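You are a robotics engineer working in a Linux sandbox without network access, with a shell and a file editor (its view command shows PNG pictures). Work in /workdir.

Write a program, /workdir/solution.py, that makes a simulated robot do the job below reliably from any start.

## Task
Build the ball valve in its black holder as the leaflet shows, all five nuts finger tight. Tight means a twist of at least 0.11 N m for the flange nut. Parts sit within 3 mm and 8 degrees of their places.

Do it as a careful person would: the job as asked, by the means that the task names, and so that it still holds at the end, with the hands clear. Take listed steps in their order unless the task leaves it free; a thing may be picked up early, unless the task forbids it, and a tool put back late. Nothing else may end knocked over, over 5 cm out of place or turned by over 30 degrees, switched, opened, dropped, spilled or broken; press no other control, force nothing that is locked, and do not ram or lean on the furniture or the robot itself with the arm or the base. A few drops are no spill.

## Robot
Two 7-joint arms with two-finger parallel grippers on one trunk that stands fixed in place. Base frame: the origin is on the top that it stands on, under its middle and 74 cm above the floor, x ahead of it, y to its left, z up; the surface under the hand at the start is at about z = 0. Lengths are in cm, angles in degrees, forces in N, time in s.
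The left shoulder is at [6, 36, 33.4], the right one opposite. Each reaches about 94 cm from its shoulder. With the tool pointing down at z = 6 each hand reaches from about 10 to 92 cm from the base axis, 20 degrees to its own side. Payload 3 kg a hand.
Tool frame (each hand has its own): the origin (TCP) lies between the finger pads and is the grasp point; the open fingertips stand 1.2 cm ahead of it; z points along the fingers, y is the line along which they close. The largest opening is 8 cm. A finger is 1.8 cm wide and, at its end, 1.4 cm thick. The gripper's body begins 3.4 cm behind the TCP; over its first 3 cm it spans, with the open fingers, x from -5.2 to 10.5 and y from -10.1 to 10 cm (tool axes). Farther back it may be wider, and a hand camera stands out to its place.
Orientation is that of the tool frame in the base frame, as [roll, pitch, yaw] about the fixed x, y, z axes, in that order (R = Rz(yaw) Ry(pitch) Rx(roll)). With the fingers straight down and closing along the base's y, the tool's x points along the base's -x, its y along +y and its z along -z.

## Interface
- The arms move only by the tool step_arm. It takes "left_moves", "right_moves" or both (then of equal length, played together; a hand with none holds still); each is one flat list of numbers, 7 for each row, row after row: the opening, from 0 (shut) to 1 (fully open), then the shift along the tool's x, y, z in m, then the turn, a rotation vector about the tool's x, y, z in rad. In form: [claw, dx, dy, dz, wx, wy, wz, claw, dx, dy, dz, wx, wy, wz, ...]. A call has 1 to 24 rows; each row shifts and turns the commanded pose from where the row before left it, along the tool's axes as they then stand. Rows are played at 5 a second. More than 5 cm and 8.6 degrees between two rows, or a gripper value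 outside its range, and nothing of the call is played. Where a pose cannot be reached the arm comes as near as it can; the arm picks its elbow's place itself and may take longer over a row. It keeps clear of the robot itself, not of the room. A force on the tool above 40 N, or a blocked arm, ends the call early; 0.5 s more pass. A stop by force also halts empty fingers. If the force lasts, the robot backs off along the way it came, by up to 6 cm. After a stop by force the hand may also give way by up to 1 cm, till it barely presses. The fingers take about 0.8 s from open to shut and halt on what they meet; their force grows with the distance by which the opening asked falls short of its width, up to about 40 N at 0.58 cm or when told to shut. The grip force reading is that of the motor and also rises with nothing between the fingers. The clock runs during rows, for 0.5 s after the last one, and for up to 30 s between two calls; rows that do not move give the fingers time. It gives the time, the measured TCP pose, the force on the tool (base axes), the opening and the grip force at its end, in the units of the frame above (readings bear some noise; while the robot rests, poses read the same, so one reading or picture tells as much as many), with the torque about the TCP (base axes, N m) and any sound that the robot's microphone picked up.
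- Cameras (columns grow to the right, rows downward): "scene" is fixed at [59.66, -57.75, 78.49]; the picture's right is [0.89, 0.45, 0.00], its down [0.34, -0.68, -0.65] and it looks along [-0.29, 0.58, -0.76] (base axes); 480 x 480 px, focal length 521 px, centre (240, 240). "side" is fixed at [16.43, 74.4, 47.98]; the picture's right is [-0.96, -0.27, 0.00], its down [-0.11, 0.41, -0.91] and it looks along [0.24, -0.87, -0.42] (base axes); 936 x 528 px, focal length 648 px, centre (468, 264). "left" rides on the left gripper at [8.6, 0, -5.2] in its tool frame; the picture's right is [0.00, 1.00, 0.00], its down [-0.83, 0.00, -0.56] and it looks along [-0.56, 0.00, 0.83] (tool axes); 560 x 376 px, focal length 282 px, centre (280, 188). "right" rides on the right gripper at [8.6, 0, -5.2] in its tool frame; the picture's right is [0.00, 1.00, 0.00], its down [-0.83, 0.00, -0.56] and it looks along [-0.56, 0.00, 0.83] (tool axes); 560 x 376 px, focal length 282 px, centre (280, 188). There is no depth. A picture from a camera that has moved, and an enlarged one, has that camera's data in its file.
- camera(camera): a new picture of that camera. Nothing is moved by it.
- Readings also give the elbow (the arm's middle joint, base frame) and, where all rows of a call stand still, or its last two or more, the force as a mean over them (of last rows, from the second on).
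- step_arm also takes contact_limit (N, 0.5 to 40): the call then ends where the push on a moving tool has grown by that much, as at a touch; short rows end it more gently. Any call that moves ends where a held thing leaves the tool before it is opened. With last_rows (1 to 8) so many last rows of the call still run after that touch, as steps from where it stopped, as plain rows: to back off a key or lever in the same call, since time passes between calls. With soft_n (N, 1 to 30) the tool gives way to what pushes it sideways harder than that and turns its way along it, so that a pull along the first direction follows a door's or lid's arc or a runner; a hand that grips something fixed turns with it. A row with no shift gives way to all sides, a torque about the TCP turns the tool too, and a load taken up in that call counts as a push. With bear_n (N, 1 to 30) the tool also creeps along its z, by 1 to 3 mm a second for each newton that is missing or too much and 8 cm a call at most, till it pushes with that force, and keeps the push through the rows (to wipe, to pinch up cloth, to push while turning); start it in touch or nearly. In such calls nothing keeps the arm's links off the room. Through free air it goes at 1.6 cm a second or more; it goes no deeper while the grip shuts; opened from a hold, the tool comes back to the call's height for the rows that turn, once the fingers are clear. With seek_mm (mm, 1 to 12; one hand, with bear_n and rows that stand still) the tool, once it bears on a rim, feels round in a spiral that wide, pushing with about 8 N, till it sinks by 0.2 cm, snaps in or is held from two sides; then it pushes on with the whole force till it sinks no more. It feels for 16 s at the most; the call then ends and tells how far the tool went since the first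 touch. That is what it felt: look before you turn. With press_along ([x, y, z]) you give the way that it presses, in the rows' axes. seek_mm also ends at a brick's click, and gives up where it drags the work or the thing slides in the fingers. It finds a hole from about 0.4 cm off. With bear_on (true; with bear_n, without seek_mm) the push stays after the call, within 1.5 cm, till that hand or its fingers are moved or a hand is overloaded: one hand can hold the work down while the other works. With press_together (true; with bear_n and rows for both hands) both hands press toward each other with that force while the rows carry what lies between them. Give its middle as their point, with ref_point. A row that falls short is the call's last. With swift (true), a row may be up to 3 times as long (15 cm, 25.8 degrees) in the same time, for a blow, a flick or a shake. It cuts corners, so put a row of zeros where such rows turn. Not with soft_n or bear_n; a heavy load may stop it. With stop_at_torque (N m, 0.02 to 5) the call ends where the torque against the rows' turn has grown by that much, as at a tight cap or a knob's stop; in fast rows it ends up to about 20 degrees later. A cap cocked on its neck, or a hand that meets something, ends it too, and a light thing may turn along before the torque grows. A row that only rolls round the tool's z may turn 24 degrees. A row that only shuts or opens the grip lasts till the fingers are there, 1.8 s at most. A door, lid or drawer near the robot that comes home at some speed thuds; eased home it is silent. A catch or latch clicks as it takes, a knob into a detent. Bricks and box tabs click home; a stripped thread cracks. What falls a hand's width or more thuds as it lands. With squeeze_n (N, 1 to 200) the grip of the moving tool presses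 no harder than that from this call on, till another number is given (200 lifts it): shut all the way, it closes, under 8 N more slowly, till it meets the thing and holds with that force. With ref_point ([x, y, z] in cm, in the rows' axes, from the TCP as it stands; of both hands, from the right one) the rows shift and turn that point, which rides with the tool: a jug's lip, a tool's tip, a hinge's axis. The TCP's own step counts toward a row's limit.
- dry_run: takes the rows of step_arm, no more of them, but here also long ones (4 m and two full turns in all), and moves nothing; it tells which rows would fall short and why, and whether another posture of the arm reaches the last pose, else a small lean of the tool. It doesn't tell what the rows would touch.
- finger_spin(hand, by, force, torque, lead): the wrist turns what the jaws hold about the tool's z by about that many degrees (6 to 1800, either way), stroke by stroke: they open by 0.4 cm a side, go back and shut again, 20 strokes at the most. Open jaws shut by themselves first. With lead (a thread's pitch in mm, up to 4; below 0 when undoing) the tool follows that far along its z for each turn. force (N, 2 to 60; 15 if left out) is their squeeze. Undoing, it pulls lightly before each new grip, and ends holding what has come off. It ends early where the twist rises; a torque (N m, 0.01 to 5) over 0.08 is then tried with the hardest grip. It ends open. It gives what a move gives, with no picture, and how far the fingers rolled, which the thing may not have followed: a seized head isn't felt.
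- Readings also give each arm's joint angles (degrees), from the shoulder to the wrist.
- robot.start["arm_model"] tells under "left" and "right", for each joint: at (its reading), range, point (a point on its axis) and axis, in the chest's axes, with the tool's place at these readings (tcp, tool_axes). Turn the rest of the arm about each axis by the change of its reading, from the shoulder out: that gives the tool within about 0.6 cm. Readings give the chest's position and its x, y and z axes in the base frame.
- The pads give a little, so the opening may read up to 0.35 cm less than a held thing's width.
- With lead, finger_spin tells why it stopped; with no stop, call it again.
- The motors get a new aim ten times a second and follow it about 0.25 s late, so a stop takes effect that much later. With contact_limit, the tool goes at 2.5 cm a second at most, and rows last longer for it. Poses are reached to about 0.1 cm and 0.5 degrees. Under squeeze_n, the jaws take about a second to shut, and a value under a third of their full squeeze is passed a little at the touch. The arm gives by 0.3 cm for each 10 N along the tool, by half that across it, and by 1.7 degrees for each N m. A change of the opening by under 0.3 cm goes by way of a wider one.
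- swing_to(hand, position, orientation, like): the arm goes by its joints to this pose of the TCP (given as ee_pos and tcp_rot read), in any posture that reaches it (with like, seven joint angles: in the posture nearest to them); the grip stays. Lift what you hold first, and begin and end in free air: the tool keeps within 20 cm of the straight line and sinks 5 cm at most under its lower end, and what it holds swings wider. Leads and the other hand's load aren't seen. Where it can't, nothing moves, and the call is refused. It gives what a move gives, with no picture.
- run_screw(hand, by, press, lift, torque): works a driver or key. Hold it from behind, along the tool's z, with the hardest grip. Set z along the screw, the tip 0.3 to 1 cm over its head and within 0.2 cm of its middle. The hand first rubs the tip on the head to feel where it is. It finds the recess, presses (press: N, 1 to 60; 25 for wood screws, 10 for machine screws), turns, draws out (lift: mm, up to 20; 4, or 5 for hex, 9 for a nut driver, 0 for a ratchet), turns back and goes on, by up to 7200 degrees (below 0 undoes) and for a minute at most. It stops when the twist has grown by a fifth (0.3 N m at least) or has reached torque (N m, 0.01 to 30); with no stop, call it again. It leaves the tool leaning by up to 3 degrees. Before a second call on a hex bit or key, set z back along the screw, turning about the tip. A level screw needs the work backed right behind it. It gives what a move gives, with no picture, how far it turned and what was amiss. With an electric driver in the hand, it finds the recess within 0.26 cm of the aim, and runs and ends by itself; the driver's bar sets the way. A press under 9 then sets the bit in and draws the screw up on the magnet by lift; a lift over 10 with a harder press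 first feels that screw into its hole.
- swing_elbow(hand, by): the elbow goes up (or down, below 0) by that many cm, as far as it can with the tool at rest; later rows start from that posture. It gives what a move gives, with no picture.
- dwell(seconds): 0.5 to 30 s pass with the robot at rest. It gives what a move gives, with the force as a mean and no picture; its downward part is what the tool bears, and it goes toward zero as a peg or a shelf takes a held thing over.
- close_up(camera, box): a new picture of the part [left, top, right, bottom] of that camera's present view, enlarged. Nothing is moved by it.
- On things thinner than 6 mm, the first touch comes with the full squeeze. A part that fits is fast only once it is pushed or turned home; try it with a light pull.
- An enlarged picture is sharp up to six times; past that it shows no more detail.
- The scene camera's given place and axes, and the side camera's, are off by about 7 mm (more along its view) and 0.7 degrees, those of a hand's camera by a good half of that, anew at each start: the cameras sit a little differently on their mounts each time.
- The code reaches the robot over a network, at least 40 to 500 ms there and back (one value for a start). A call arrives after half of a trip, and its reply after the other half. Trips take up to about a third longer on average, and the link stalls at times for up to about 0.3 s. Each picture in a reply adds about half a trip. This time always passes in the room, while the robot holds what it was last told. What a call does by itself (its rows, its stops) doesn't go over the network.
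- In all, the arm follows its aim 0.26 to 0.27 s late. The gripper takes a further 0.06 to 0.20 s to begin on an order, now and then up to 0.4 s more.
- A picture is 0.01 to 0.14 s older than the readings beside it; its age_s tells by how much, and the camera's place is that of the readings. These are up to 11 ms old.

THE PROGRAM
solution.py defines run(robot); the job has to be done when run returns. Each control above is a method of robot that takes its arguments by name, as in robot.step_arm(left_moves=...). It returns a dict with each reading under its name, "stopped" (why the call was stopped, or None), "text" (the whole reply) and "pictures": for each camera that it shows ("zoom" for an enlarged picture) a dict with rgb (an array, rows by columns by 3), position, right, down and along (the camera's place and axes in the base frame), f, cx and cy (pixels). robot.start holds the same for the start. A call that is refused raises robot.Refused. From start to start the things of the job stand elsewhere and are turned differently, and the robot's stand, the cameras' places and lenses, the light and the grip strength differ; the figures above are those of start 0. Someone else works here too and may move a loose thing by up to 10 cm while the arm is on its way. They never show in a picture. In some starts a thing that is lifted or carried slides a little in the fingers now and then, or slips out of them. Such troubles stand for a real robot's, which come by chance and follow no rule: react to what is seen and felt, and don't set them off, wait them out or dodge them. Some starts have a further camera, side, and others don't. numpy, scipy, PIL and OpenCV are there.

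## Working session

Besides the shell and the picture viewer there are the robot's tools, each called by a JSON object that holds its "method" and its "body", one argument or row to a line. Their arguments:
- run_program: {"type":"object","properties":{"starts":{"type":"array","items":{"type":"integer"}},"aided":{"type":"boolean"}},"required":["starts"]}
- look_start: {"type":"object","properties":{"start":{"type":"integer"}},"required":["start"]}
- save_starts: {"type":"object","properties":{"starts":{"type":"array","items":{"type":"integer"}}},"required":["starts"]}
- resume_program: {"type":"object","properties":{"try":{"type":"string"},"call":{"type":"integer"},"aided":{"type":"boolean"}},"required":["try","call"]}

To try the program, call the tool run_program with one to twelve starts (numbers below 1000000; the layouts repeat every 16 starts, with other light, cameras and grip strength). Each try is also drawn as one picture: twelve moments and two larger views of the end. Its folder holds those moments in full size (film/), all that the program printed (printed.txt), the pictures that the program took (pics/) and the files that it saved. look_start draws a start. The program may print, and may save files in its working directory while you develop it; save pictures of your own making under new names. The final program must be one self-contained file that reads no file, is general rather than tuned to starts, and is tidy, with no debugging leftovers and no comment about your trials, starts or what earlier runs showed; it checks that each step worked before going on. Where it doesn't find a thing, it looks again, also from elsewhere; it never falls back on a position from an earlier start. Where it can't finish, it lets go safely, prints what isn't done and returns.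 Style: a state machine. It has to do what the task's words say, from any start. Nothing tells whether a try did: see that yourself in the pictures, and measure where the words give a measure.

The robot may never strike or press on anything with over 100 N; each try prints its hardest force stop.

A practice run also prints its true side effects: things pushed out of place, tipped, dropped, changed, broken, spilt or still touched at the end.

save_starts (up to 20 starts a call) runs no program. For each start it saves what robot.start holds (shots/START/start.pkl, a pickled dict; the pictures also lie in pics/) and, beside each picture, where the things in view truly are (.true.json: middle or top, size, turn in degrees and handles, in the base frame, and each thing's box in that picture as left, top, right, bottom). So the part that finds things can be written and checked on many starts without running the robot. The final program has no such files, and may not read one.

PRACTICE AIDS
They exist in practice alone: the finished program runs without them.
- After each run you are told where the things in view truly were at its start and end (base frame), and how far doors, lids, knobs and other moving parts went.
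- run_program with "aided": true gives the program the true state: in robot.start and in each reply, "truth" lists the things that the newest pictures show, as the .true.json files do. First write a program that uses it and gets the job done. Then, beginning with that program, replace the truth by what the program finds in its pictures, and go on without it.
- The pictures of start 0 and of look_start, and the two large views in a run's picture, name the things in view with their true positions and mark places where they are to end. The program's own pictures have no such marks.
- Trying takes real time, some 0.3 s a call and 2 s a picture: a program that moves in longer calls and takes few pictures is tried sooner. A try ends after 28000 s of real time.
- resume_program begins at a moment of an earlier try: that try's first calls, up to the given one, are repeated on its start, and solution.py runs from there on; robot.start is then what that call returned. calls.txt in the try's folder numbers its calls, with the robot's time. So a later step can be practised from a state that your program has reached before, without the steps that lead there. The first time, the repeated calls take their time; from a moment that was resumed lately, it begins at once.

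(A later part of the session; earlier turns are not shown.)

{"method": "run_program", "body": {
  "starts": [242,243,244,249,250,251,252,253]
}}

```text
start 242: the program ran to its end; ended at 2022 s after 952 calls; force stops 1, the hardest at 40 N; side effects: none; picture: runs/036_start242/film.png
truly, at the start (base frame, cm): valve seat middle [15.6, -2.1, 2.7], turned -45.0 degrees; valve seat middle [11.0, 2.5, 2.7], turned -45.0 degrees; valve ball middle [25.6, 15.5, 5.8], turned 13.0 degrees; thrust washer middle [20.9, 3.2, 1.8], turned -45.0 degrees; bonnet gasket middle [10.7, 13.6, 1.5], turned -23.0 degrees; valve bonnet middle [34.9, -34.8, 2.0], turned -159.0 degrees; packing ring middle [25.3, -15.8, 0.4], turned 1.0 degrees; gland bush middle [51.7, -11.8, 1.1], turned -19.0 degrees; valve lever middle [47.7, -25.8, 1.3], turned -56.0 degrees; steel washer middle [21.0, 10.5, 0.9], turned -36.0 degrees; flange nut middle [44.0, -8.8, 0.6], turned 153.0 degrees; flange nut middle [50.6, -37.2, 1.4], turned -67.0 degrees; flange nut middle [44.0, -37.0, 1.4], turned 129.0 degrees; flange nut middle [43.3, -55.3, 0.6], turned 61.0 degrees; flange nut middle [28.5, -43.0, 0.6], turned 162.0 degrees; leaflet middle [53.7, 8.0, 13.3], turned -47.0 degrees
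truly, at the end (base frame, cm): valve seat middle [30.5, -7.9, 4.0], turned -45.0 degrees; valve seat middle [33.3, -10.6, 4.0], turned -45.0 degrees; valve ball middle [31.9, -9.2, 7.4], turned -49.0 degrees; thrust washer middle [31.9, -9.2, 6.1], turned -101.0 degrees; bonnet gasket middle [31.9, -9.2, 6.4], turned -44.0 degrees; valve bonnet middle [31.9, -9.2, 8.1], turned 135.0 degrees; packing ring middle [31.9, -9.2, 8.8], turned -1.0 degrees; gland bush middle [31.9, -9.2, 9.9], turned 76.0 degrees; valve lever middle [35.5, -12.7, 11.0], turned -44.0 degrees; steel washer middle [32.0, -9.2, 11.7], turned -75.0 degrees; flange nut middle [28.0, -8.1, 8.0], turned 153.0 degrees; flange nut middle [32.0, -9.3, 12.4], turned -55.0 degrees; flange nut middle [33.0, -13.0, 8.0], turned 104.0 degrees; flange nut middle [35.7, -10.3, 8.0], turned 93.0 degrees; flange nut middle [30.7, -5.4, 8.0], turned 155.0 degrees
The valve is built.

start 243: the program ran to its end; ended at 2574 s after 1211 calls; force stops 0; side effects: none; picture: runs/036_start243/film.png
truly, at the start (base frame, cm): valve seat middle [24.5, 22.5, 2.7], turned -90.0 degrees; valve seat middle [24.5, 29.0, 2.7], turned -90.0 degrees; valve ball middle [17.5, 13.0, 5.8], turned -48.0 degrees; thrust washer middle [32.0, 22.5, 1.8], turned -90.0 degrees; bonnet gasket middle [33.5, 33.8, 1.7], turned -90.0 degrees; valve bonnet middle [20.6, -34.1, 2.2], turned -71.0 degrees; packing ring middle [30.3, -21.5, 1.2], turned -95.0 degrees; gland bush middle [35.2, -8.9, 1.4], turned 21.0 degrees; valve lever middle [36.0, -18.9, 1.7], turned -79.0 degrees; steel washer middle [38.8, 24.2, 0.9], turned -92.0 degrees; flange nut middle [8.0, 8.5, 0.6], turned -54.0 degrees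; flange nut middle [45.7, -36.6, 0.6], turned -68.0 degrees; flange nut middle [17.7, -24.9, 0.8], turned -96.0 degrees; flange nut middle [50.3, -20.3, 0.6], turned -21.0 degrees; flange nut middle [29.0, -40.6, 0.6], turned -18.0 degrees; leaflet middle [58.1, 4.7, 13.3], turned -89.0 degrees
truly, at the end (base frame, cm): valve seat middle [31.0, 8.0, 4.0], turned -90.0 degrees; valve seat middle [31.1, 4.1, 4.0], turned -90.0 degrees; valve ball middle [31.1, 6.0, 7.4], turned -96.0 degrees; thrust washer middle [31.1, 5.9, 6.1], turned -133.0 degrees; bonnet gasket middle [31.0, 6.1, 6.4], turned 90.0 degrees; valve bonnet middle [31.1, 6.0, 8.1], turned -90.0 degrees; packing ring middle [31.1, 6.0, 8.8], turned 19.0 degrees; gland bush middle [31.1, 6.0, 9.9], turned -14.0 degrees; valve lever middle [31.1, 1.0, 11.0], turned -91.0 degrees; steel washer middle [31.1, 6.0, 11.7], turned -56.0 degrees; flange nut middle [32.9, 2.5, 8.0], turned 170.0 degrees; flange nut middle [32.9, 9.5, 8.0], turned -11.0 degrees; flange nut middle [31.1, 5.9, 12.4], turned -97.0 degrees; flange nut middle [29.1, 9.5, 8.0], turned 170.0 degrees; flange nut middle [29.1, 2.5, 8.0], turned 166.0 degrees
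bonnet: it slipped out
nut: it slipped out
lever: it slipped out
The valve is built.

start 244: the program ran to its end; ended at 1795 s after 905 calls; force stops 0; side effects: none; picture: runs/036_start244/film.png
truly, at the start (base frame, cm): valve seat middle [29.5, 22.5, 2.7], turned -90.0 degrees; valve seat middle [29.5, 29.0, 2.7], turned -90.0 degrees; valve ball middle [41.1, 41.5, 6.6], turned 108.0 degrees; thrust washer middle [37.0, 22.5, 1.8], turned -90.0 degrees; bonnet gasket middle [40.1, 33.0, 1.8], turned -95.0 degrees; valve bonnet middle [42.9, -30.8, 2.4], turned 116.0 degrees; packing ring middle [48.9, 4.8, 0.4], turned 179.0 degrees; gland bush middle [22.0, -36.7, 0.6], turned 74.0 degrees; valve lever middle [40.3, -17.0, 1.3], turned -87.0 degrees; steel washer middle [43.5, 22.5, 1.7], turned -90.0 degrees; flange nut middle [23.4, 2.6, 0.6], turned 48.0 degrees; flange nut middle [21.6, -5.5, 0.6], turned 35.0 degrees; flange nut middle [28.8, -20.5, 1.4], turned 44.0 degrees; flange nut middle [46.0, -9.3, 1.4], turned -167.0 degrees; flange nut middle [11.7, -17.9, 0.6], turned -72.0 degrees; leaflet middle [63.5, 12.3, 13.3], turned -87.0 degrees
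truly, at the end (base frame, cm): valve seat middle [36.1, 7.9, 4.0], turned -90.0 degrees; valve seat middle [36.1, 4.0, 4.0], turned -90.0 degrees; valve ball middle [36.1, 5.9, 7.4], turned 86.0 degrees; thrust washer middle [36.1, 6.0, 6.1], turned -82.0 degrees; bonnet gasket middle [36.1, 6.0, 6.4], turned -91.0 degrees; valve bonnet middle [36.1, 6.0, 8.1], turned 90.0 degrees; packing ring middle [36.1, 5.9, 8.8], turned 180.0 degrees; gland bush middle [36.1, 5.9, 9.9], turned 45.0 degrees; valve lever middle [36.1, 0.9, 11.0], turned -90.0 degrees; steel washer middle [36.1, 5.9, 11.7], turned -141.0 degrees; flange nut middle [34.1, 2.5, 8.0], turned -14.0 degrees; flange nut middle [37.9, 2.5, 8.0], turned 47.0 degrees; flange nut middle [37.9, 9.5, 8.0], turned 169.0 degrees; flange nut middle [36.1, 5.9, 12.4], turned -158.0 degrees; flange nut middle [34.1, 9.5, 8.0], turned -72.0 degrees
The valve is built.

start 249: the program ran to its end; ended at 2092 s after 1064 calls; force stops 1, the hardest at 40 N; side effects: none; picture: runs/036_start249/film.png
truly, at the start (base frame, cm): valve seat middle [29.5, 22.5, 2.7], turned -90.0 degrees; valve seat middle [29.5, 29.0, 2.7], turned -90.0 degrees; valve ball middle [38.9, 41.8, 6.6], turned -168.0 degrees; thrust washer middle [37.0, 22.5, 1.8], turned -90.0 degrees; bonnet gasket middle [37.3, 32.2, 1.6], turned -85.0 degrees; valve bonnet middle [25.1, -4.9, 2.1], turned -94.0 degrees; packing ring middle [43.0, -40.9, 0.4], turned -114.0 degrees; gland bush middle [52.9, -18.7, 0.6], turned -26.0 degrees; valve lever middle [43.2, -22.1, 2.1], turned -93.0 degrees; steel washer middle [41.6, 22.8, 0.9], turned -92.0 degrees; flange nut middle [45.4, 6.1, 0.6], turned 90.0 degrees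; flange nut middle [27.0, -40.2, 0.6], turned 67.0 degrees; flange nut middle [19.5, -17.0, 0.6], turned 15.0 degrees; flange nut middle [47.8, -2.5, 0.6], turned 116.0 degrees; flange nut middle [45.2, 2.3, 0.6], turned 155.0 degrees; leaflet middle [62.5, 6.8, 13.3], turned -88.0 degrees
truly, at the end (base frame, cm): valve seat middle [36.1, 7.9, 4.0], turned -90.0 degrees; valve seat middle [36.1, 4.0, 4.0], turned -90.0 degrees; valve ball middle [36.0, 5.9, 7.4], turned 86.0 degrees; thrust washer middle [36.1, 5.9, 6.1], turned -81.0 degrees; bonnet gasket middle [36.1, 5.9, 6.4], turned -90.0 degrees; valve bonnet middle [36.0, 5.9, 8.1], turned -90.0 degrees; packing ring middle [36.0, 5.9, 8.8], turned -11.0 degrees; gland bush middle [36.0, 5.9, 9.9], turned 34.0 degrees; valve lever middle [36.1, 0.9, 11.0], turned -89.0 degrees; steel washer middle [36.0, 5.8, 11.7], turned -132.0 degrees; flange nut middle [37.9, 9.5, 8.0], turned 110.0 degrees; flange nut middle [36.0, 5.8, 12.4], turned -45.0 degrees; flange nut middle [34.1, 2.5, 8.0], turned 45.0 degrees; flange nut middle [34.1, 9.5, 8.0], turned 168.0 degrees; flange nut middle [37.9, 2.5, 8.0], turned 108.0 degrees
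nut: it has moved
The valve is built.

start 250: the program ran to its end; ended at 1807 s after 975 calls; force stops 0; side effects: none; picture: runs/036_start250/film.png
truly, at the start (base frame, cm): valve seat middle [24.5, 12.5, 2.7], turned -90.0 degrees; valve seat middle [24.5, 19.0, 2.7], turned -90.0 degrees; valve ball middle [5.0, 20.6, 5.8], turned 126.0 degrees; thrust washer middle [32.0, 12.5, 1.8], turned -90.0 degrees; bonnet gasket middle [34.7, 26.3, 1.5], turned -112.0 degrees; valve bonnet middle [12.4, -2.5, 1.6], turned 159.0 degrees; packing ring middle [14.9, -12.1, 0.4], turned 9.0 degrees; gland bush middle [44.0, -37.7, 0.6], turned -93.0 degrees; valve lever middle [30.2, -32.9, 1.3], turned -99.0 degrees; steel washer middle [38.9, 16.0, 0.9], turned -85.0 degrees; flange nut middle [42.8, 2.4, 0.6], turned -39.0 degrees; flange nut middle [14.9, -17.1, 0.6], turned 113.0 degrees; flange nut middle [28.9, -47.1, 0.6], turned 35.0 degrees; flange nut middle [49.7, -33.1, 0.6], turned -63.0 degrees; flange nut middle [19.1, -10.9, 0.6], turned -132.0 degrees; leaflet middle [59.6, -9.0, 13.3], turned -90.0 degrees
truly, at the end (base frame, cm): valve seat middle [31.0, -2.1, 4.0], turned -90.0 degrees; valve seat middle [31.0, -6.0, 4.0], turned -90.0 degrees; valve ball middle [31.0, -4.1, 7.4], turned 86.0 degrees; thrust washer middle [31.0, -4.1, 6.1], turned -93.0 degrees; bonnet gasket middle [31.0, -4.0, 6.4], turned -90.0 degrees; valve bonnet middle [31.0, -4.1, 8.1], turned 90.0 degrees; packing ring middle [31.0, -4.1, 8.8], turned 37.0 degrees; gland bush middle [31.0, -4.1, 9.9], turned 13.0 degrees; valve lever middle [31.0, -9.1, 11.0], turned -90.0 degrees; steel washer middle [30.9, -4.1, 11.7], turned -134.0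 degrees; flange nut middle [32.9, -0.5, 8.0], turned -71.0 degrees; flange nut middle [29.1, -0.5, 8.0], turned 108.0 degrees; flange nut middle [29.1, -7.5, 8.0], turned -135.0 degrees; flange nut middle [31.0, -4.2, 12.4], turned -37.0 degrees; flange nut middle [32.9, -7.5, 8.0], turned -131.0 degrees
The valve is built.

start 251: the program ran to its end; ended at 1997 s after 1017 calls; force stops 1, the hardest at 40 N; side effects: none; picture: runs/036_start251/film.png
truly, at the start (base frame, cm): valve seat middle [29.5, 22.5, 2.7], turned -90.0 degrees; valve seat middle [29.5, 29.0, 2.7], turned -90.0 degrees; valve ball middle [56.6, 31.8, 1.2], turned 83.0 degrees; thrust washer middle [37.0, 22.5, 1.8], turned -90.0 degrees; bonnet gasket middle [37.8, 35.8, 1.5], turned -94.0 degrees; valve bonnet middle [25.4, -11.7, 2.4], turned -35.0 degrees; packing ring middle [24.4, -3.1, 0.4], turned -80.0 degrees; gland bush middle [41.8, -8.3, 1.4], turned 149.0 degrees; valve lever middle [43.4, -22.9, 2.1], turned -94.0 degrees; steel washer middle [41.7, 26.7, 0.9], turned -95.0 degrees; flange nut middle [51.2, -28.5, 0.6], turned 58.0 degrees; flange nut middle [34.7, -19.5, 1.4], turned -98.0 degrees; flange nut middle [24.7, 12.0, 0.6], turned 175.0 degrees; flange nut middle [35.8, -28.2, 1.4], turned -22.0 degrees; flange nut middle [19.4, -26.6, 0.6], turned 115.0 degrees; leaflet middle [60.6, -3.2, 13.3], turned -93.0 degrees
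truly, at the end (base frame, cm): valve seat middle [36.0, 8.0, 4.0], turned -90.0 degrees; valve seat middle [36.1, 4.1, 4.0], turned -90.0 degrees; valve ball middle [36.1, 6.0, 7.4], turned 86.0 degrees; thrust washer middle [36.0, 6.0, 6.1], turned -85.0 degrees; bonnet gasket middle [36.0, 6.0, 6.4], turned -90.0 degrees; valve bonnet middle [36.0, 6.0, 8.1], turned -90.0 degrees; packing ring middle [36.1, 6.0, 8.8], turned -99.0 degrees; gland bush middle [36.1, 6.0, 9.9], turned -179.0 degrees; valve lever middle [36.2, 0.9, 11.0], turned -89.0 degrees; steel washer middle [36.0, 5.9, 11.7], turned -128.0 degrees; flange nut middle [34.1, 9.5, 8.0], turned 109.0 degrees; flange nut middle [36.1, 5.9, 12.4], turned -98.0 degrees; flange nut middle [37.9, 2.5, 8.0], turned 46.0 degrees; flange nut middle [34.1, 2.5, 8.0], turned -14.0 degrees; flange nut middle [37.9, 9.5, 8.0], turned 100.0 degrees
gasket: it has moved
nut: it jams
The valve is built.

start 252: the program ran to its end; ended at 1850 s after 944 calls; force stops 0; side effects: none; picture: runs/036_start252/film.png
truly, at the start (base frame, cm): valve seat middle [29.5, 22.5, 2.7], turned -90.0 degrees; valve seat middle [29.5, 29.0, 2.7], turned -90.0 degrees; valve ball middle [39.7, 40.9, 6.6], turned -100.0 degrees; thrust washer middle [37.0, 22.5, 1.8], turned -90.0 degrees; bonnet gasket middle [40.6, 32.7, 1.8], turned -86.0 degrees; valve bonnet middle [23.5, -1.6, 1.6], turned 105.0 degrees; packing ring middle [46.5, -7.8, 1.2], turned 119.0 degrees; gland bush middle [30.2, -33.1, 1.1], turned -90.0 degrees; valve lever middle [37.3, -17.5, 1.7], turned -92.0 degrees; steel washer middle [41.2, 24.7, 0.9], turned -80.0 degrees; flange nut middle [26.1, 13.7, 0.6], turned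 40.0 degrees; flange nut middle [47.8, 6.0, 0.6], turned -74.0 degrees; flange nut middle [33.7, -26.3, 1.4], turned -83.0 degrees; flange nut middle [24.8, -25.3, 1.4], turned -47.0 degrees; flange nut middle [52.2, -19.9, 0.6], turned -175.0 degrees; leaflet middle [63.9, 4.2, 13.3], turned -91.0 degrees
truly, at the end (base frame, cm): valve seat middle [36.1, 7.9, 4.0], turned -90.0 degrees; valve seat middle [36.0, 4.1, 4.0], turned -90.0 degrees; valve ball middle [36.0, 6.1, 7.4], turned -89.0 degrees; thrust washer middle [36.1, 6.1, 6.0], turned -78.0 degrees; bonnet gasket middle [36.0, 6.0, 6.4], turned -91.0 degrees; valve bonnet middle [36.0, 6.0, 8.1], turned 89.0 degrees; packing ring middle [36.0, 6.0, 8.8], turned 148.0 degrees; gland bush middle [30.2, -33.1, 1.1], turned -90.0 degrees; valve lever middle [37.3, -17.5, 1.7], turned -92.0 degrees; steel washer middle [41.2, 24.7, 0.9], turned -80.0 degrees; flange nut middle [34.1, 9.5, 8.0], turned -72.0 degrees; flange nut middle [37.9, 9.5, 8.0], turned -71.0 degrees; flange nut middle [34.1, 2.5, 8.0], turned -73.0 degrees; flange nut middle [24.8, -25.3, 1.4], turned -47.0 degrees; flange nut middle [37.9, 2.5, 8.0], turned -135.0 degrees
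bonnet: it has moved
gland bush: it cannot be reached
gland bush: it cannot be reached
gland bush: it cannot be reached
gland bush: it cannot be reached
gland bush: it cannot be reached
gland bush: it cannot be reached
gland bush: it cannot be reached
gland bush: it cannot be reached
gland bush: it cannot be reached
gland bush: it cannot be reached
gland bush: it cannot be reached
gland bush: it cannot be reached
gland bush: it cannot be reached
Not done: gland bush, lever, steel washer, nut

start 253: the program ran to its end; ended at 2041 s after 974 calls; force stops 0; side effects: none; picture: runs/036_start253/film.png
truly, at the start (base frame, cm): valve seat middle [29.5, -2.5, 2.7], turned -90.0 degrees; valve seat middle [29.5, 4.0, 2.7], turned -90.0 degrees; valve ball middle [18.5, -9.8, 5.8], turned -124.0 degrees; thrust washer middle [37.0, -2.5, 1.8], turned -90.0 degrees; bonnet gasket middle [38.6, 10.1, 1.6], turned -64.0 degrees; valve bonnet middle [32.0, -39.3, 2.4], turned -70.0 degrees; packing ring middle [15.1, -56.3, 0.4], turned -28.0 degrees; gland bush middle [22.7, -27.0, 0.6], turned -44.0 degrees; valve lever middle [40.2, -47.0, 1.3], turned -92.0 degrees; steel washer middle [41.0, -1.1, 0.9], turned -87.0 degrees; flange nut middle [29.5, -58.1, 1.0], turned -19.0 degrees; flange nut middle [16.5, -18.0, 0.6], turned 93.0 degrees; flange nut middle [41.0, -67.1, 0.6], turned -100.0 degrees; flange nut middle [48.3, -11.6, 0.6], turned 139.0 degrees; flange nut middle [26.4, -12.4, 0.6], turned -155.0 degrees; ball valve housing middle [36.0, -19.0, 5.0], turned -90.0 degrees
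truly, at the end (base frame, cm): valve seat middle [36.1, -17.1, 4.0], turned -90.0 degrees; valve seat middle [36.1, -20.9, 4.0], turned -90.0 degrees; valve ball middle [36.1, -19.0, 7.4], turned -94.0 degrees; thrust washer middle [36.1, -19.0, 6.1], turned -95.0 degrees; bonnet gasket middle [36.1, -18.9, 6.4], turned -91.0 degrees; valve bonnet middle [36.1, -19.0, 8.1], turned -90.0 degrees; packing ring middle [36.1, -19.0, 8.8], turned 10.0 degrees; gland bush middle [36.1, -19.0, 9.9], turned -14.0 degrees; valve lever middle [36.2, -24.0, 11.0], turned -89.0 degrees; steel washer middle [36.1, -19.1, 11.7], turned -79.0 degrees; flange nut middle [34.1, -22.5, 8.0], turned -73.0 degrees; flange nut middle [36.1, -19.1, 12.4], turned 81.0 degrees; flange nut middle [38.0, -15.5, 8.0], turned 47.0 degrees; flange nut middle [34.2, -15.5, 8.0], turned 109.0 degrees; flange nut middle [37.9, -22.5, 8.0], turned -132.0 degrees
nut: it has moved
The valve is built.
```

```bash
cd /workdir; cmp solution.py dev/final_v3.py && echo same; wc -l src/*.py; cat runs/036_start252/printed.txt | head -80
```

```text
same
   104 src/a_head.py
   223 src/b_shapes.py
   154 src/c_parts.py
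   233 src/d_vision.py
   271 src/e_finding.py
    64 src/f_kinematics.py
    58 src/g_terrain.py
   205 src/h_arm.py
   349 src/i_bench.py
   295 src/j_grips.py
    87 src/k_nuts.py
   608 src/l_job.py
  2651 total
bonnet: it has moved
gland bush: it cannot be reached
gland bush: it cannot be reached
gland bush: it cannot be reached
gland bush: it cannot be reached
gland bush: it cannot be reached
gland bush: it cannot be reached
gland bush: it cannot be reached
gland bush: it cannot be reached
gland bush: it cannot be reached
gland bush: it cannot be reached
gland bush: it cannot be reached
gland bush: it cannot be reached
gland bush: it cannot be reached
Not done: gland bush, lever, steel washer, nut
```

```bash
cd /workdir; cat src/j_grips.py
```

```text
# ---------------------------------------------------------------- grips

FINGERTIP = 1.2
HOVER = 4.5
PUSHES = (6, 10)  # how far a part that is hemmed in may be pushed
STROKE = 60.0  # degrees that a nut is turned between two grips


@dataclass
class Pinch:
    """Where a part may be taken between the fingers, in the part's own frame."""
    centre: tuple
    width: float
    face: tuple  # half the level length and half the height of the faces that the pads meet
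    depth: float  # how far the fingertips should reach past the centre
    slants: tuple  # pitches of the hand about the line along which the fingers close
    yaws: tuple = (0,)
    rolls: tuple = (0,)  # tilts of that line against the part
    asides: tuple = (0,)  # shifts of the hand across its pads
    cost: float = 0.0
    exact: bool = True  # if not, the part may shift as the pads close, and has to be laid down and taken anew
    endwise: bool = False  # the fingers close along the part's axis


def toppled(centre, diameter, face, height, yaws=(0,)):
    """The pinches for a small round part that lies on its side or upside down."""
    return [Pinch(centre, diameter, face, 0.4, STEEP, yaws, asides=either_way(0, 0.4), cost=0.5, exact=False),
            Pinch((0, 0, 0), height, (0.4, 0.4 * diameter), 0.5, either_way(0, 15), yaws, either_way(0, 10),
                  cost=0.8, exact=False, endwise=True)]


LEVEL, LEANING = either_way(0, 4, 8, 12, 20), either_way(0, 10, 20, 30, 40)
STEEP = either_way(48, 56, 64, 72, 82, 100, 120, 135, 143)
ALL_ROUND = tuple(range(0, 180, 15))
PINCHES = {
    SEAT: [Pinch((0, 0, 1.5), 0.62, (1.2, 0.38), 0.6, LEANING, (90,)),
           Pinch((0, 0, 0.9), 3.8, (0.3, 0.5), 0.5, STEEP, cost=0.5, exact=False)],
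    BALL: [Pinch((0, 0, 7.0), 0.81, (0.4, 0.45), 0.2, LEANING, (0, 90)),
           Pinch((0, 0, 5.4), 1.19, (0, 0.5), 0.5, either_way(35, 48, 56, 64, 72), ALL_ROUND, cost=0.8),
           Pinch((0, 0, 3.4), 1.19, (0, 0.5), 0.6, either_way(64, 82, 100), ALL_ROUND, cost=0.8, exact=False)],
    THRUST_WASHER: [Pinch((0, 0, 0), 2.2, (0, 0.135), 0.45, LEVEL)],
    GASKET: [*[Pinch((x, 0, 0), 5.6, (0.5, 0.1), 0.5, LEVEL, rolls=rolls, cost=cost, exact=0 in rolls)
               for x, cost in ((3.0, 0), (2.4, 0.3), (1.5, 0.6), (0, 1))
               for rolls in (either_way(0, 3), either_way(6, 8, 10.5))],
             *[Pinch(centre, width, (0.7, 0.1), 0.6, LEVEL, (yaw,), either_way(0, 10), cost=0.5, exact=False)
               for centre, width, yaw in (((3.37, 0, 0), 2.25, 90), ((0, 2.38, 0), 0.85, 0), ((1.1, 2.38, 0), 0.85, 0))]],
    BONNET: [Pinch((0, 0, 1.65), 2.8, (0, 0.6), 0.25, LEANING, ALL_ROUND)],
    NUT: [Pinch((0, 0, 0.05), 1.3, (0.35, 0.5), 0.25, LEANING),
          Pinch((0, 0, 0.05), 1.5, (0, 0.5), 0.25, LEANING, (30,), cost=0.5),
          *toppled((0, 0, -0.55), 1.66, (0, 0), 1.18, (0, 30))],
    PACKING_RING: [Pinch((0, 0, 0), 2.0, (0, 0.37), 0.22, LEANING), *toppled((0, 0, 0), 2.0, (0, 0.37), 0.76)],
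    BUSH: [Pinch((0, 0, 0.25), 2.73, (0, 0.37), 0.3, LEANING), *toppled((0, 0, 0.25), 2.73, (0, 0.37), 1.28)],
    LEVER: [Pinch((x, 0, 0), 1.93, (0.9, 0.26), 0.6, LEANING, (yaw,), rolls, cost=cost, exact=rolls == (0,))
            for x, yaw, cost in ((-2.8, 0, 0), (-1.6, 0, 0.5), (0, 0, 1), (-2.8, 180, 2))
            for rolls in ((0,), either_way(12, 22, 32))],
    STEEL_WASHER: [Pinch((0, 0, 0), 2.15, (0, 0.1), 0.3, LEVEL)],
}


class Grip:
    """One pinch with one attitude of the hand.  tool is the hand's pose in the part's frame."""

    def __init__(self, kind, pinch, yaw, slant, roll=0, aside=0):
        self.width, self.centre, self.exact = pinch.width, np.array(pinch.centre, float), pinch.exact
        self.cost = pinch.cost + abs(slant) / 90 + abs(roll) / 30 + abs(aside) / 2
        self.thin = 0 < pinch.face[1] < 0.15
        self.full_bite = np.clip(2 * pinch.face[1], 0.35, 0.6) if pinch.face[1] else 0.45
        level = frame(pinch.centre) @ turn(Z, yaw) @ turn(X, 90 * pinch.endwise)
        self.faces = apply(level, [[(a * pinch.face[0], side * pinch.width / 2, b * pinch.face[1])
                                    for a in (-1, 0, 1) for b in np.linspace(-1, 1, 7)] for side in (1, -1)])
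        steep = pinch.slants not in (LEANING, LEVEL)
        depth = pinch.depth + pinch.width / 2 * abs(np.sin(np.radians(roll)))
        aside += 0 if steep else 0.4 * np.clip(slant / 30, -1, 1)
        self.tool = level @ turn(X, roll) @ pointing(0, slant) @ shift(aside, 0, depth - FINGERTIP)
        away = -self.tool[:3, 2] if steep else level[:3, 2]
        opening = pinch.width * (1 + abs(roll) / 100) + 0.1
        fingers = Shape(finger_blocks(opening), 5.0)
        for _ in range(30):
            deeper = frame(-0.1 * away) @ self.tool
            if max(fingers.depth(apply(inverse(deeper), kind.shape.rims[0])).max(),
                   kind.shape.depth(apply(deeper, finger_points(opening))).max()) < 0:
                break
            self.tool = frame(0.05 * away) @ self.tool

    def bite(self, held):
        """How deep the faces lie between the pads, as a share of a full bite.  held: the part in the tool's frame."""
        x, _, z = np.moveaxis(apply(held, self.faces), -1, 0)
        return min(np.minimum(0.9 - np.abs(x), FINGERTIP - z).max(1).min() / self.full_bite, 1.0)

    def centred(self, held):
        """The part's pose in the tool's frame once the pads have closed on it."""
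        centre = apply(held, self.centre)
        squared = align(held[:3, :3] @ self.tool[:3, 1], Y)
        return frame(centre * [1, 0, 1]) @ squared @ frame(-centre) @ held


@functools.cache
def grips_of(kind, fine=False):
    """All grips for a kind of part, or the exact ones in finer steps for a part that is hemmed in."""
    grips = []
    for pinch in PINCHES[kind]:
        yaws, slants, asides = pinch.yaws, pinch.slants, pinch.asides
        if fine:
            slants = np.interp(np.arange(3 * len(slants) - 2) / 3, range(len(slants)), slants) if pinch.exact else ()
            yaws = yaws if pinch.face[0] or len(yaws) > 1 else np.add(yaws, (-5, 0, 5))
            asides = either_way(0, 0.5) if kind.reach < 2 else asides
        grips += [Grip(kind, pinch, *way) for way in itertools.product(yaws, slants, pinch.rolls, asides)]
    return [grip for grip in grips if grip.bite(inverse(grip.tool)) > 0.35]


@dataclass(eq=False)
class Reach:
    """A pose of the tool for picking or placing, and the pose of the part that goes with it."""
    tool: np.ndarray
    part: np.ndarray
    cost: float
    lift: float  # how much higher the hand has to stay so as to touch nothing
    grip: Grip
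    opening: float
    arm: Arm = None
    joints: np.ndarray = None

    @property
    def raised(self):
        return shift(z=self.lift) @ self.tool

    @property
    def held(self):
        return inverse(self.raised) @ self.part

    def like(self, other):
        return self.arm is other.arm and angle_between(self.tool[:3, 2], other.tool[:3, 2]) < 15 \
            and angle_of(inverse(self.tool) @ other.tool) < 50 and distance(self.tool, other.tool) < 8


def lean_cost(tools):
    return np.degrees(np.arccos(np.clip(-tools[:, 2, 2], -1, 1))) / 70


def pick_options(grip, poses, least_bite, terrain):
    """The ways to close this grip on a part; poses are all the same to the eye."""
    tools = poses @ grip.tool
    usable = (tools[:, 2, 2] < -0.6) & (np.abs(tools[:, 2, 1]) < 0.6)
    poses, tools, found = poses[usable], tools[usable], {}
    for spare, extra in ((0.6, 0.4), (1.4, 0.0)) if usable.any() else ():
        gaps = terrain.hand_gaps(tools, grip.width, grip.width + spare)
        lifts = np.maximum((-0.07 if grip.thin else 0.08) - gaps[:, 0], 0)
        costs = grip.cost + extra + lean_cost(tools) + (gaps[:, 1:] + lifts[:, None] < -0.02) @ [0.6, 0.2]
        for k, (pose, tool, lift, cost) in enumerate(zip(poses, tools, lifts, costs)):
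            option = Reach(tool, pose, cost, lift, grip, grip.width + spare)
            bite = grip.bite(option.held)
            option.cost += 2.5 * (1 - bite)
            if bite > least_bite and (k not in found or option.cost < found[k].cost):
                found[k] = option
    return list(found.values())


def place_options(grip, held, goals, terrain):
    """The ways to bring the held part to one of the goals, or to just above it."""
    tools = goals.poses @ inverse(held)
    usable = (tools[:, 2, 2] < -0.3) & (np.abs(tools[:, 2, 1]) < 0.6)
    poses, tools = goals.poses[usable], tools[usable]
    if not usable.any():
        return []
    lifts = np.maximum(0.1 - terrain.hand_gaps(tools, grip.width, grip.width + 0.8), 0)
    tight = lifts[:, 1] > goals.drop
    chosen = np.where(tight, lifts[:, 0], lifts[:, 1])
    costs = 0.4 * tight + 0.15 * (lifts[:, 2] > goals.drop) + 0.6 * chosen / goals.drop + 0.5 * lean_cost(tools)
    return [Reach(tool, pose, cost, lift, grip, grip.width + 0.8)
            for tool, pose, cost, lift in zip(tools, poses, costs + goals.costs[usable], chosen) if lift <= goals.drop]


def reachable(arm, options, above):
    """Those of the options that the arm reaches, also from so far above, with their postures; the best first."""
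    if not options:
        return []
    tools = np.array([option.raised for option in options])
    joints, margins = arm.postures(np.concatenate([tools, shift(z=above) @ tools]))
    joints, margins = joints[:len(tools)], margins.reshape(2, -1).min(0)
    costs = 0.06 * np.maximum(18 - margins, 0) + 0.06 * np.abs(joints - arm.joints).max(1)
    found = [replace(option, cost=option.cost + cost, arm=arm, joints=posture)
             for option, cost, posture, margin in zip(options, costs, joints, margins) if margin > 4]
    return cheapest(found)


def cheapest(options, count=None):
    return sorted(options, key=lambda option: option.cost)[:count]


def diverse(options, count):
    """The best options, passing over those that are much like a better one."""
    chosen = []
    for option in cheapest(options):
        if len(chosen) < count and not any(option.like(other) for other in chosen):
            chosen.append(option)
    return chosen


def plan(bench, grips, poses, least_bite, goals, terrain):
    """Ways to pick a part from which the same arm can bring it to one of the goals, the best first."""
    choices, plans = [], []
    for grip in grips:
        picks = cheapest(pick_options(grip, poses, least_bite, terrain))
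        places = cheapest(place_options(grip, picks[0].held, goals, terrain), 40) if picks else []
        if places:
            choices.append((picks[0].cost + places[0].cost, picks, places))
    for least, picks, places in sorted(choices, key=lambda choice: choice[0]):
        if plans and least > cheapest(plans)[0].cost + (-0.2 if len(diverse(plans, 6)) == 6 else 1.0):
            break
        for arm in bench.arms:
            starts = reachable(arm, picks, 10)
            ends = reachable(arm, places, 8) if starts else []
            for start in starts if ends else []:
                onward = min(end.cost + 0.08 * np.abs(end.joints - start.joints).max() for end in ends)
                plans.append(replace(start, cost=start.cost + onward + bench.awkwardness(arm, start.part[:3, 3])))
    return diverse(plans, 6)


def push_options(bench, spot, terrain):
    """For each open way, the best pose from which the shut fingers can push a part along it, and where that ends."""
    kind, middle, hemmed, options = spot.kind, spot.pose[:3, 3], bench.terrain(), []
    hull, floor = apply(spot.pose, kind.shape.hull), kind.lowest(spot.pose)
    level = floor + np.clip(middle[2] - floor - 0.2, 0, 0.4) - 0.03
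    for way, length in itertools.product(headings(16) @ bench.leaflet[:3, :3].T, PUSHES):
        slides = np.array([frame(along * way) for along in np.linspace(0, length, length + 1)])
        if terrain.gaps(slides[1:] @ spot.pose, kind.shape.hull)[:, 0].min() < -0.1:
            continue
        pushes, across = [], np.cross(Z, way)
        for side, skew, pitch in itertools.product(range(0, 360, 90), either_way(0, 18), (0, -15, -25, -31, 15, 30, 45)):
            attitude = align(X, way) @ pointing(side + skew, pitch)
            fingers = apply(attitude, finger_points(0.002))
            fingers = fingers[fingers[:, 2] < fingers[:, 2].min() + hull[:, 2].max() - floor]
            back = np.max(fingers @ way) - np.min((hull - middle) @ way) + 0.4
            for aside in (0, 0.6, -0.6):
                origin = (middle - back * way + (aside - np.median(fingers @ across)) * across) * [1, 1, 0]
                tool = frame(origin + (level - fingers[:, 2].min()) * Z) @ attitude
                if hemmed.hand_gaps(tool[None], 0.002)[0, 0] > -0.08:
                    gaps = terrain.hand_gaps(slides[::2] @ tool, 0.002).min(0)
                    cost = abs(pitch) / 60 + abs(skew) / 40 + abs(aside) + 0.3 * (gaps[1:] < -0.08).sum() + length / 10
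                    pushes += [Reach(tool, slides[-1] @ spot.pose, cost, 0.0, grips_of(kind)[0], 0.0)] * int(gaps[0] > -0.08)
        options += free_options(bench, cheapest(pushes, 30), middle)[:1]
    return options


def free_options(bench, options, point):
    """The options that an arm which is not steadying the lever reaches, the best first."""
    return cheapest([replace(option, cost=option.cost + bench.awkwardness(arm, point))
                     for arm in bench.arms if not arm.steadying for option in reachable(arm, options, 10)])


def spin_options(bench, nut, home):
    """Upright poses of the hand round a nut that is home, from which it can roll half a stroke either way."""
    grip, terrain, options = cheapest(grips_of(NUT))[0], bench.terrain(without=NUT.shape), []
    rolls = np.array([turn(Z, roll) for roll in np.linspace(-0.6, 0.7, 7) * STROKE])
    for yaw in range(0, 360, 10):
        tool = home @ turn(Z, yaw) @ grip.tool
        gaps = terrain.hand_gaps(tool @ rolls, 1.3, 2.1).min(0)
        if gaps[0] > 0:
            behind_stem = angle_between(tool[:2, 0], (bench.holder - home)[:2, 3]) < 45 and home[2, 3] < 10
            cost = (gaps[1:] < 0) @ [1.0, 0.3] + 0.4 * behind_stem
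            options.append(Reach(tool, home, cost, max(nut[2, 3] - home[2, 3], 0), grip, 2.1))
    return diverse([option for option in free_options(bench, options, nut[:3, 3])
                    if option.arm.chain.margin(option.joints, 6) > STROKE], 4)


def squaring_options(bench, ball):
    """Ways to take the square of the stem, above the gland bush."""
    terrain, options = bench.terrain(without=BALL.shape), []
    for yaw, slant in itertools.product(range(0, 360, 90), either_way(0, 10, 20)):
        grip = Grip(BALL, PINCHES[BALL][0], yaw, slant)
        lift = max(0.15 - terrain.hand_gaps(ball[None] @ grip.tool, 0.8, 2.4)[0, 0], 0)
        if lift < 0.4:
            options.append(Reach(ball @ grip.tool, ball, grip.cost + lift, lift, grip, 2.4))
    return diverse(free_options(bench, options, ball[:3, 3]), 4)


def wiping_options(bench, washer):
    """Upright poses of the hand with the fingers on either side of the stem, just above a washer that is home."""
    grip = cheapest(grips_of(STEEL_WASHER))[0]
    options = [Reach(washer @ twin @ grip.tool, washer, 0.0, 0.7, grip, 1.25) for twin in spun([UPRIGHT], 30)]
    return diverse(free_options(bench, options, washer[:3, 3]), 4)


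def steadying_options(bench, lever):
    """Ways to set the fingers as a fork round the lever's end, which leave room for the other hand above the stem."""
    terrain, options = bench.terrain(without=LEVER.shape), []
    for (yaw, side), slant, skew in itertools.product(((0, 1), (180, -1)), (25, 35, 45, 55, 65), either_way(0, 15, 25)):
        width = 1.93 + 2.3 * np.tan(np.radians(abs(skew))) / np.cos(np.radians(slant))
        grip = Grip(LEVER, Pinch((2.7, 0, 0), width, (0.9, 0.26), 1.2, ()), yaw + skew, side * slant)
        if terrain.hand_gaps(lever[None] @ grip.tool, width + 2)[0, 2] > 0:
            cost = abs(slant - 55) / 30 + abs(skew) / 20 + 0.5 * (side > 0)
            options.append(Reach(lever @ grip.tool, lever, cost, 0.0, grip, width + 2))
    return reachable(max(bench.arms, key=lambda arm: arm.base @ lever[:3, 0]), options, 12)[:8]
```

```bash
cd /workdir; sed -n 1,330p src/l_job.py
```

```text
# ---------------------------------------------------------------- the job


@dataclass(eq=False)
class Step:
    """One part of the leaflet.  The heights are counted from its place, which is in the holder's frame."""
    kind: Kind
    place: np.ndarray
    entry: float  # where it first meets what guides it
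    release: float  # from where it finds home by itself
    on_stem: bool = False


def lever_place(yaw=0.0, sag=0.0):
    """The lever on the stem.  Till its nut is tight, its end hangs down by some degrees."""
    return turn(Z, yaw) @ shift(z=11.05 + 0.02 * sag) @ turn(Y, sag) @ shift(x=-HUB)


STUD_NUTS = [Step(NUT, shift(*stud, 7.98), 1.35, 0.95) for stud in STUDS]
STEPS = [
    Step(SEAT, shift(-1.9, 0, 4), 4.15, 1.9),
    Step(SEAT, shift(1.9, 0, 4), 4.15, 1.9),
    Step(BALL, shift(z=4), 5.0, 0.3),
    Step(THRUST_WASHER, shift(z=6.0), 7.35, 4.3, True),
    Step(GASKET, shift(z=6.4), 2.45, 1.5),
    Step(BONNET, shift(z=7.3), 6.65, 1.5, True),
    *STUD_NUTS,
    Step(PACKING_RING, shift(z=8.87), 4.7, 1.5, True),
    Step(BUSH, shift(z=9.9), 3.95, 0.6, True),
    Step(LEVER, lever_place(), 2.65, 0.35, True),
    Step(STEEL_WASHER, shift(z=11.7), 1.6, 1.1, True),
    Step(NUT, shift(z=12.4), 1.4, 1.0, True),
]
STEM_TOP = 13.15
SAGS = (0, 3.5, 7)
LEVER_YAW = 1.2  # where the lever is held; the last nut drags it clockwise through the play between the fingers
STRAIGHT = (-1.5, 2.0)  # the turns of the lever from the pipe that leave both it and the ball in their places
SETBACKS = 12  # how often one step may go wrong


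class Job:
    """The state machine.  Each state does one thing, checks it and returns the next state."""

    def __init__(self, robot):
        self.todo = list(STEPS)
        self.bench = Bench(robot, [step.kind for step in STEPS])
        self.setbacks = 0
        self.spot = None  # where the present part lies
        self.passed = []  # spots whose parts could not be taken
        self.tried = []  # ways of taking it that failed
        self.arm = self.grip = None
        self.held = None  # the part's pose in the tool's frame
        self.placing = self.twin = None  # how the hand will put it in
        self.placed = None  # where it was seen after that
        self.wiped = False  # whether it has been wiped down the stem since
        self.doubtful = []  # the stud nuts that may have eased since they were tightened
        self.rounds = 0  # how many of them have been tried again
        self.squared = False  # whether the stem is known to stand along the pipe

    @property
    def step(self):
        return self.todo[0]

    @property
    def kind(self):
        return self.step.kind

    def run(self):
        state = self.orient
        while state:
            state = self.advance(state)

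    def advance(self, state):
        try:
            state = state()
        except Exception as trouble:
            print(f"{self.kind.name if self.todo else 'at the end'}: {trouble!s:.200}")
            self.setbacks += getattr(trouble, "weight", 1)
            state = self.recover
        return self.give_up if state and self.setbacks > SETBACKS else state

    def next_state(self):
        if not self.bench.calibrated:
            return self.orient
        if self.held is not None:
            return self.put_down
        if self.placed is not None:
            return self.inspect
        if self.doubtful:
            return self.go_round
        if not self.todo:
            return self.finish
        return self.square_up if self.kind is LEVER and not self.squared else self.find

    # ------------------------------------------------------------ states

    def orient(self):
        self.bench.find_fixtures()
        return self.survey

    def survey(self):
        """Note where the parts lie.  The ball is tall, so its place has to be known exactly from the start."""
        self.bench.survey(self.bench.table(), [kind for kind in KINDS if kind is not SEAT])
        self.bench.find(BALL)
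        return self.find

    def find(self):
        others = [spot for spot in self.bench.spots if spot.kind is self.kind and spot not in self.passed]
        self.spot = self.bench.find(self.kind, self.passed if others else [])
        return self.pick

    def pick(self):
        """Take the part in a grip that lets it be put in or, failing that, be laid somewhere better."""
        bench, kind, refused = self.bench, self.kind, []
        for options, onward in self.ways_to_pick(self.spot.pose, bench.terrain(self.spot)):
            options = [option for option in options if not any(map(option.like, refused))]
            options.sort(key=lambda option: sum(map(option.like, self.tried)))
            if reach := self.approach(options, self.goal(0)[:3, 3]):
                break
            refused += options
        else:
            if self.spot in self.passed and self.placed is None:
                return self.push
            self.passed.append(self.spot)
            raise Trouble("it cannot be reached")
        view = bench.close_view(self.arm, apply(reach.part, reach.grip.centre), min(2 * kind.reach + 2, 10))
        part = fit(kind.shape, reach.part, self.spot.views + [view], (0.1, 0.1, 0.05, 2, 2, 3), (0.2, 0.12, 0.07, 0.05))
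        if support(kind.shape, part, [view], 0.1) < 0.6 * kind.clarity:
            raise Trouble("it has moved")
        self.tried.append(reach)
        self.close_on(reach, part)
        if self.placed is None:
            bench.spots.remove(self.spot)
            self.haul(shift(z=2) @ self.arm.aim, step=0.5)
        else:
            self.straighten()
        self.haul(shift(z=HOVER - 2) @ self.arm.aim)
        self.measure_held()
        self.tried = []
        return onward

    def push(self):
        """Push a part that no grip gets at out into the open."""
        spot, terrain = self.spot, self.bench.terrain(self.spot)
        options = push_options(self.bench, spot, terrain)
        reach = self.approach(sorted(options, key=lambda option: option.cost + self.prospect(option.part, terrain)))
        if reach is None:
            raise Trouble("it cannot be reached")
        arm = self.arm
        if not arm.sink_to(reach.tool) and reach.grip.thin:  # the tips have to brush what the part lies on
            arm.move(shift(z=-0.4) @ arm.aim, step=0.1, contact_limit=2.5)
        if arm.pose[2, 3] < reach.tool[2, 3] + 0.3:
            start = arm.pose
            arm.move(reach.part @ inverse(spot.pose) @ arm.aim, step=0.4, contact_limit=10)
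            pushed = frame((arm.pose - start)[:3, 3] * [1, 1, 0]) @ spot.pose
            spot.point, spot.guesses, spot.views = pushed[:3, 3], {self.kind: (pushed, 0.9)}, []
        arm.move(shift(z=HOVER) @ arm.aim)
        self.passed.remove(spot)
        raise Trouble("it had to be pushed clear")

    def carry(self):
        """Bring the part to just above its place."""
        terrain = self.bench.terrain()
        options = reachable(self.arm, place_options(self.grip, self.held, self.goals(), terrain), self.step.entry + 3)
        self.placing = self.bring(diverse(options, 4), self.goal(self.step.entry + 1.3) @ inverse(self.goal(0)), terrain)
        if self.placing is None:
            raise Trouble("its place cannot be reached")
        self.twin = inverse(self.goal(0)) @ self.placing.part
        if self.measure_held():
            self.setbacks += 1
            return self.carry
        return self.insert

    def insert(self):
        """Lower the part onto or into its place, and let go."""
        arm, step = self.arm, self.step
        nudges = [(0, 0), (0, 0)] + [radius * n for radius in (0.08, 0.16) for n in hexagon(1).normals]
        for attempt, nudge in enumerate(nudges):
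            if step.on_stem:
                self.measure_stem([self.bench.close_view(arm, apply(self.bench.holder, [0, 0, 11.5]), 5)])
            heights = [step.entry + 0.65, step.entry + 0.35, *np.linspace(step.entry + 0.1, self.placing.lift + 0.03, 5)]
            way = [shift(*nudge) @ self.tool(height) for height in heights]
            if not arm.move(way[0], step=0.25, contact_limit=4) and not arm.home_in(way[1], step=0.15, contact_limit=4):
                arm.home_in(*way[2:], step=0.15, contact_limit=4)
            self.check_grip()
            if attempt in ((0, 1, 2) if step.kind is NUT else (1,)) and not self.grip.thin and not self.is_in():
                arm.feel_in()
                self.check_grip()
            if self.is_in():
                self.placed, self.wiped = arm.pose @ self.held, False
                self.let_go(self.placing.opening)
                return self.check
            self.draw_off(at_height(arm.aim, self.tool(step.entry + 1.3)[2, 3]))
            if self.measure_held():
                self.setbacks += 1
                return self.carry
        self.squared = False
        raise Trouble("it does not go in")

    def check(self):
        """Draw back and see where the part has come to rest."""
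        point, views = apply(self.goal(0), self.kind.focus), []
        for rise in (6, 10):
            self.arm.move(shift(z=rise) @ self.arm.aim)
            views.append(self.bench.close_view(self.arm, point + 2.5 * Z * (point[2] < 10), 10))
        return self.inspect(views)

    def inspect(self, views=()):
        """Look at the part's place, from further sides while there is doubt."""
        bench, kind, views = self.bench, self.kind, list(views)
        point, worth, home = apply(self.goal(0), kind.focus), 0.0, False
        for arm in [self.arm] * 5 + [bench.other(self.arm)] * 2:
            if len(views) > 1:
                self.measure_stem(views)
                self.placed, worth = self.seek_placed(views)
                home = self.height(self.placed) < (self.step.release + 0.15 if kind is NUT else 0.22) \
                    and tilt_of(self.placed) < 11
            if len(views) > 4 or len(views) > 2 and home and worth > 0.7 or home and worth > 0.8:
                break
            if view := bench.look(arm, point + 2.5 * Z * (point[2] < 10), 12, views):
                views.append(bench.blocked(view))
        if worth > 0.6 and home:
            return self.tick_off if kind is not NUT else self.steady if self.step.on_stem else self.screw
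        if kind is STEEL_WASHER and not self.wiped:
            return self.wipe
        self.squared = False
        if worth <= 0.6:
            self.placed = None
            bench.survey_round(point, kind)
            raise Trouble("it is not in its place")
        self.spot = Spot(self.placed[:3, 3], {kind: (self.placed, worth)}, views)
        self.setbacks += 1
        return self.pick

    def wipe(self):
        """Wipe down the stem with the fingers, which levels a washer that has caught aslant on its tip."""
        self.wiped = True
        reach = self.approach(wiping_options(self.bench, self.goal(0)))
        if reach is None:
            raise Trouble("the stem cannot be reached")
        self.arm.move(reach.raised, step=0.2, contact_limit=5)
        return self.check

    def square_up(self):
        """Turn the ball along the pipe by the square of its stem, so that the lever will fit."""
        bench, yaw = self.bench, self.stem_yaw()
        if reach := self.approach(squaring_options(bench, self.ball)):
            self.arm.sink_to(reach.raised)
            self.arm.set_opening(0)
            gripped = abs(self.arm.opening - reach.grip.width) < 0.12
            if gripped:
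                self.swivel(-yaw)
                bench.built[BALL.shape] = [bench.holder @ turn(Z, -yaw) @ inverse(bench.holder) @ self.ball]
            self.arm.set_opening(reach.opening)
            self.arm.move(shift(z=HOVER) @ self.arm.aim)
            if not gripped:
                raise Trouble("the square of the stem was missed")
        self.squared = True
        return self.find

    def steady(self):
        """Keep the lever along the pipe with one hand, so that the stem cannot turn with its nut."""
        self.fork_lever(self.measure_lever())
        return self.screw

    def screw(self):
        home = self.goal(0)
        if self.step.on_stem:
            home[:2, 3] = (home + self.placed)[:2, 3] / 2
        self.placed = self.fasten(self.placed, home).nut
        if self.step is STUD_NUTS[-1]:
            self.doubtful = [0, 1, 2]
        return self.tick_off

    def go_round(self):
        """Tightening one stud nut eases the others, so go round till each bears its twist without giving."""
        nuts, index = self.bench.built[NUT.shape], self.doubtful[0]
        spanner = self.fasten(nuts[index], self.bench.holder @ STUD_NUTS[index].place)
        nuts[index] = spanner.nut
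        self.rounds += 1
        self.doubtful.pop(0)
        if spanner.given > 7 and self.rounds < 8:
            self.doubtful = [(index + k) % 4 for k in (1, 2, 3)]
        return self.next_state()

    def put_down(self):
        """Lay the part on an open stretch of the table, upright if the grip allows."""
        terrain = self.bench.terrain()
        for options in self.ways_to_lay(terrain):
            if option := self.bring(options, shift(z=2), terrain):
                break
        else:
            raise Trouble("there is no place to lay it")
        self.haul(shift(z=0.03) @ option.raised, step=0.2, contact_limit=4)
        self.let_go(option.opening)
        self.bench.spots.append(Spot(option.part[:3, 3], {self.kind: (option.part, 1.5)}))
        self.setbacks += 1
        return self.next_state()

    def tick_off(self):
        self.bench.built.setdefault(self.kind.shape, []).append(self.placed)
        self.bench.wanted.remove(self.kind)
        self.bench.chart()
        self.todo.pop(0)
        self.setbacks, self.passed, self.placed = 0, [], None
        return self.next_state()

    def recover(self):
        self.free_lever()
        return self.next_state()

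    def finish(self):
        """Let go of the lever, see that it lies along the pipe and take the hands away."""
        self.free_lever()
        yaw = self.measure_lever()
        if not STRAIGHT[0] < yaw < STRAIGHT[1]:
            self.fork_lever(yaw)
            raise Trouble("the lever had to be set straight")
        self.withdraw()
        print("The valve is built.")

    def give_up(self):
        """Lay down what is held, take the hands away and say what is left."""
        for action in (self.free_lever, self.put_down, self.lower_and_release, self.withdraw):
            if self.held is not None or action in (self.free_lever, self.withdraw):
                    action()
        left = ["the stud nuts' last tightening"] * bool(self.doubtful) + [step.kind.name for step in self.todo]
        print("Not done:", ", ".join(left or ["setting the lever along the pipe"]))
```

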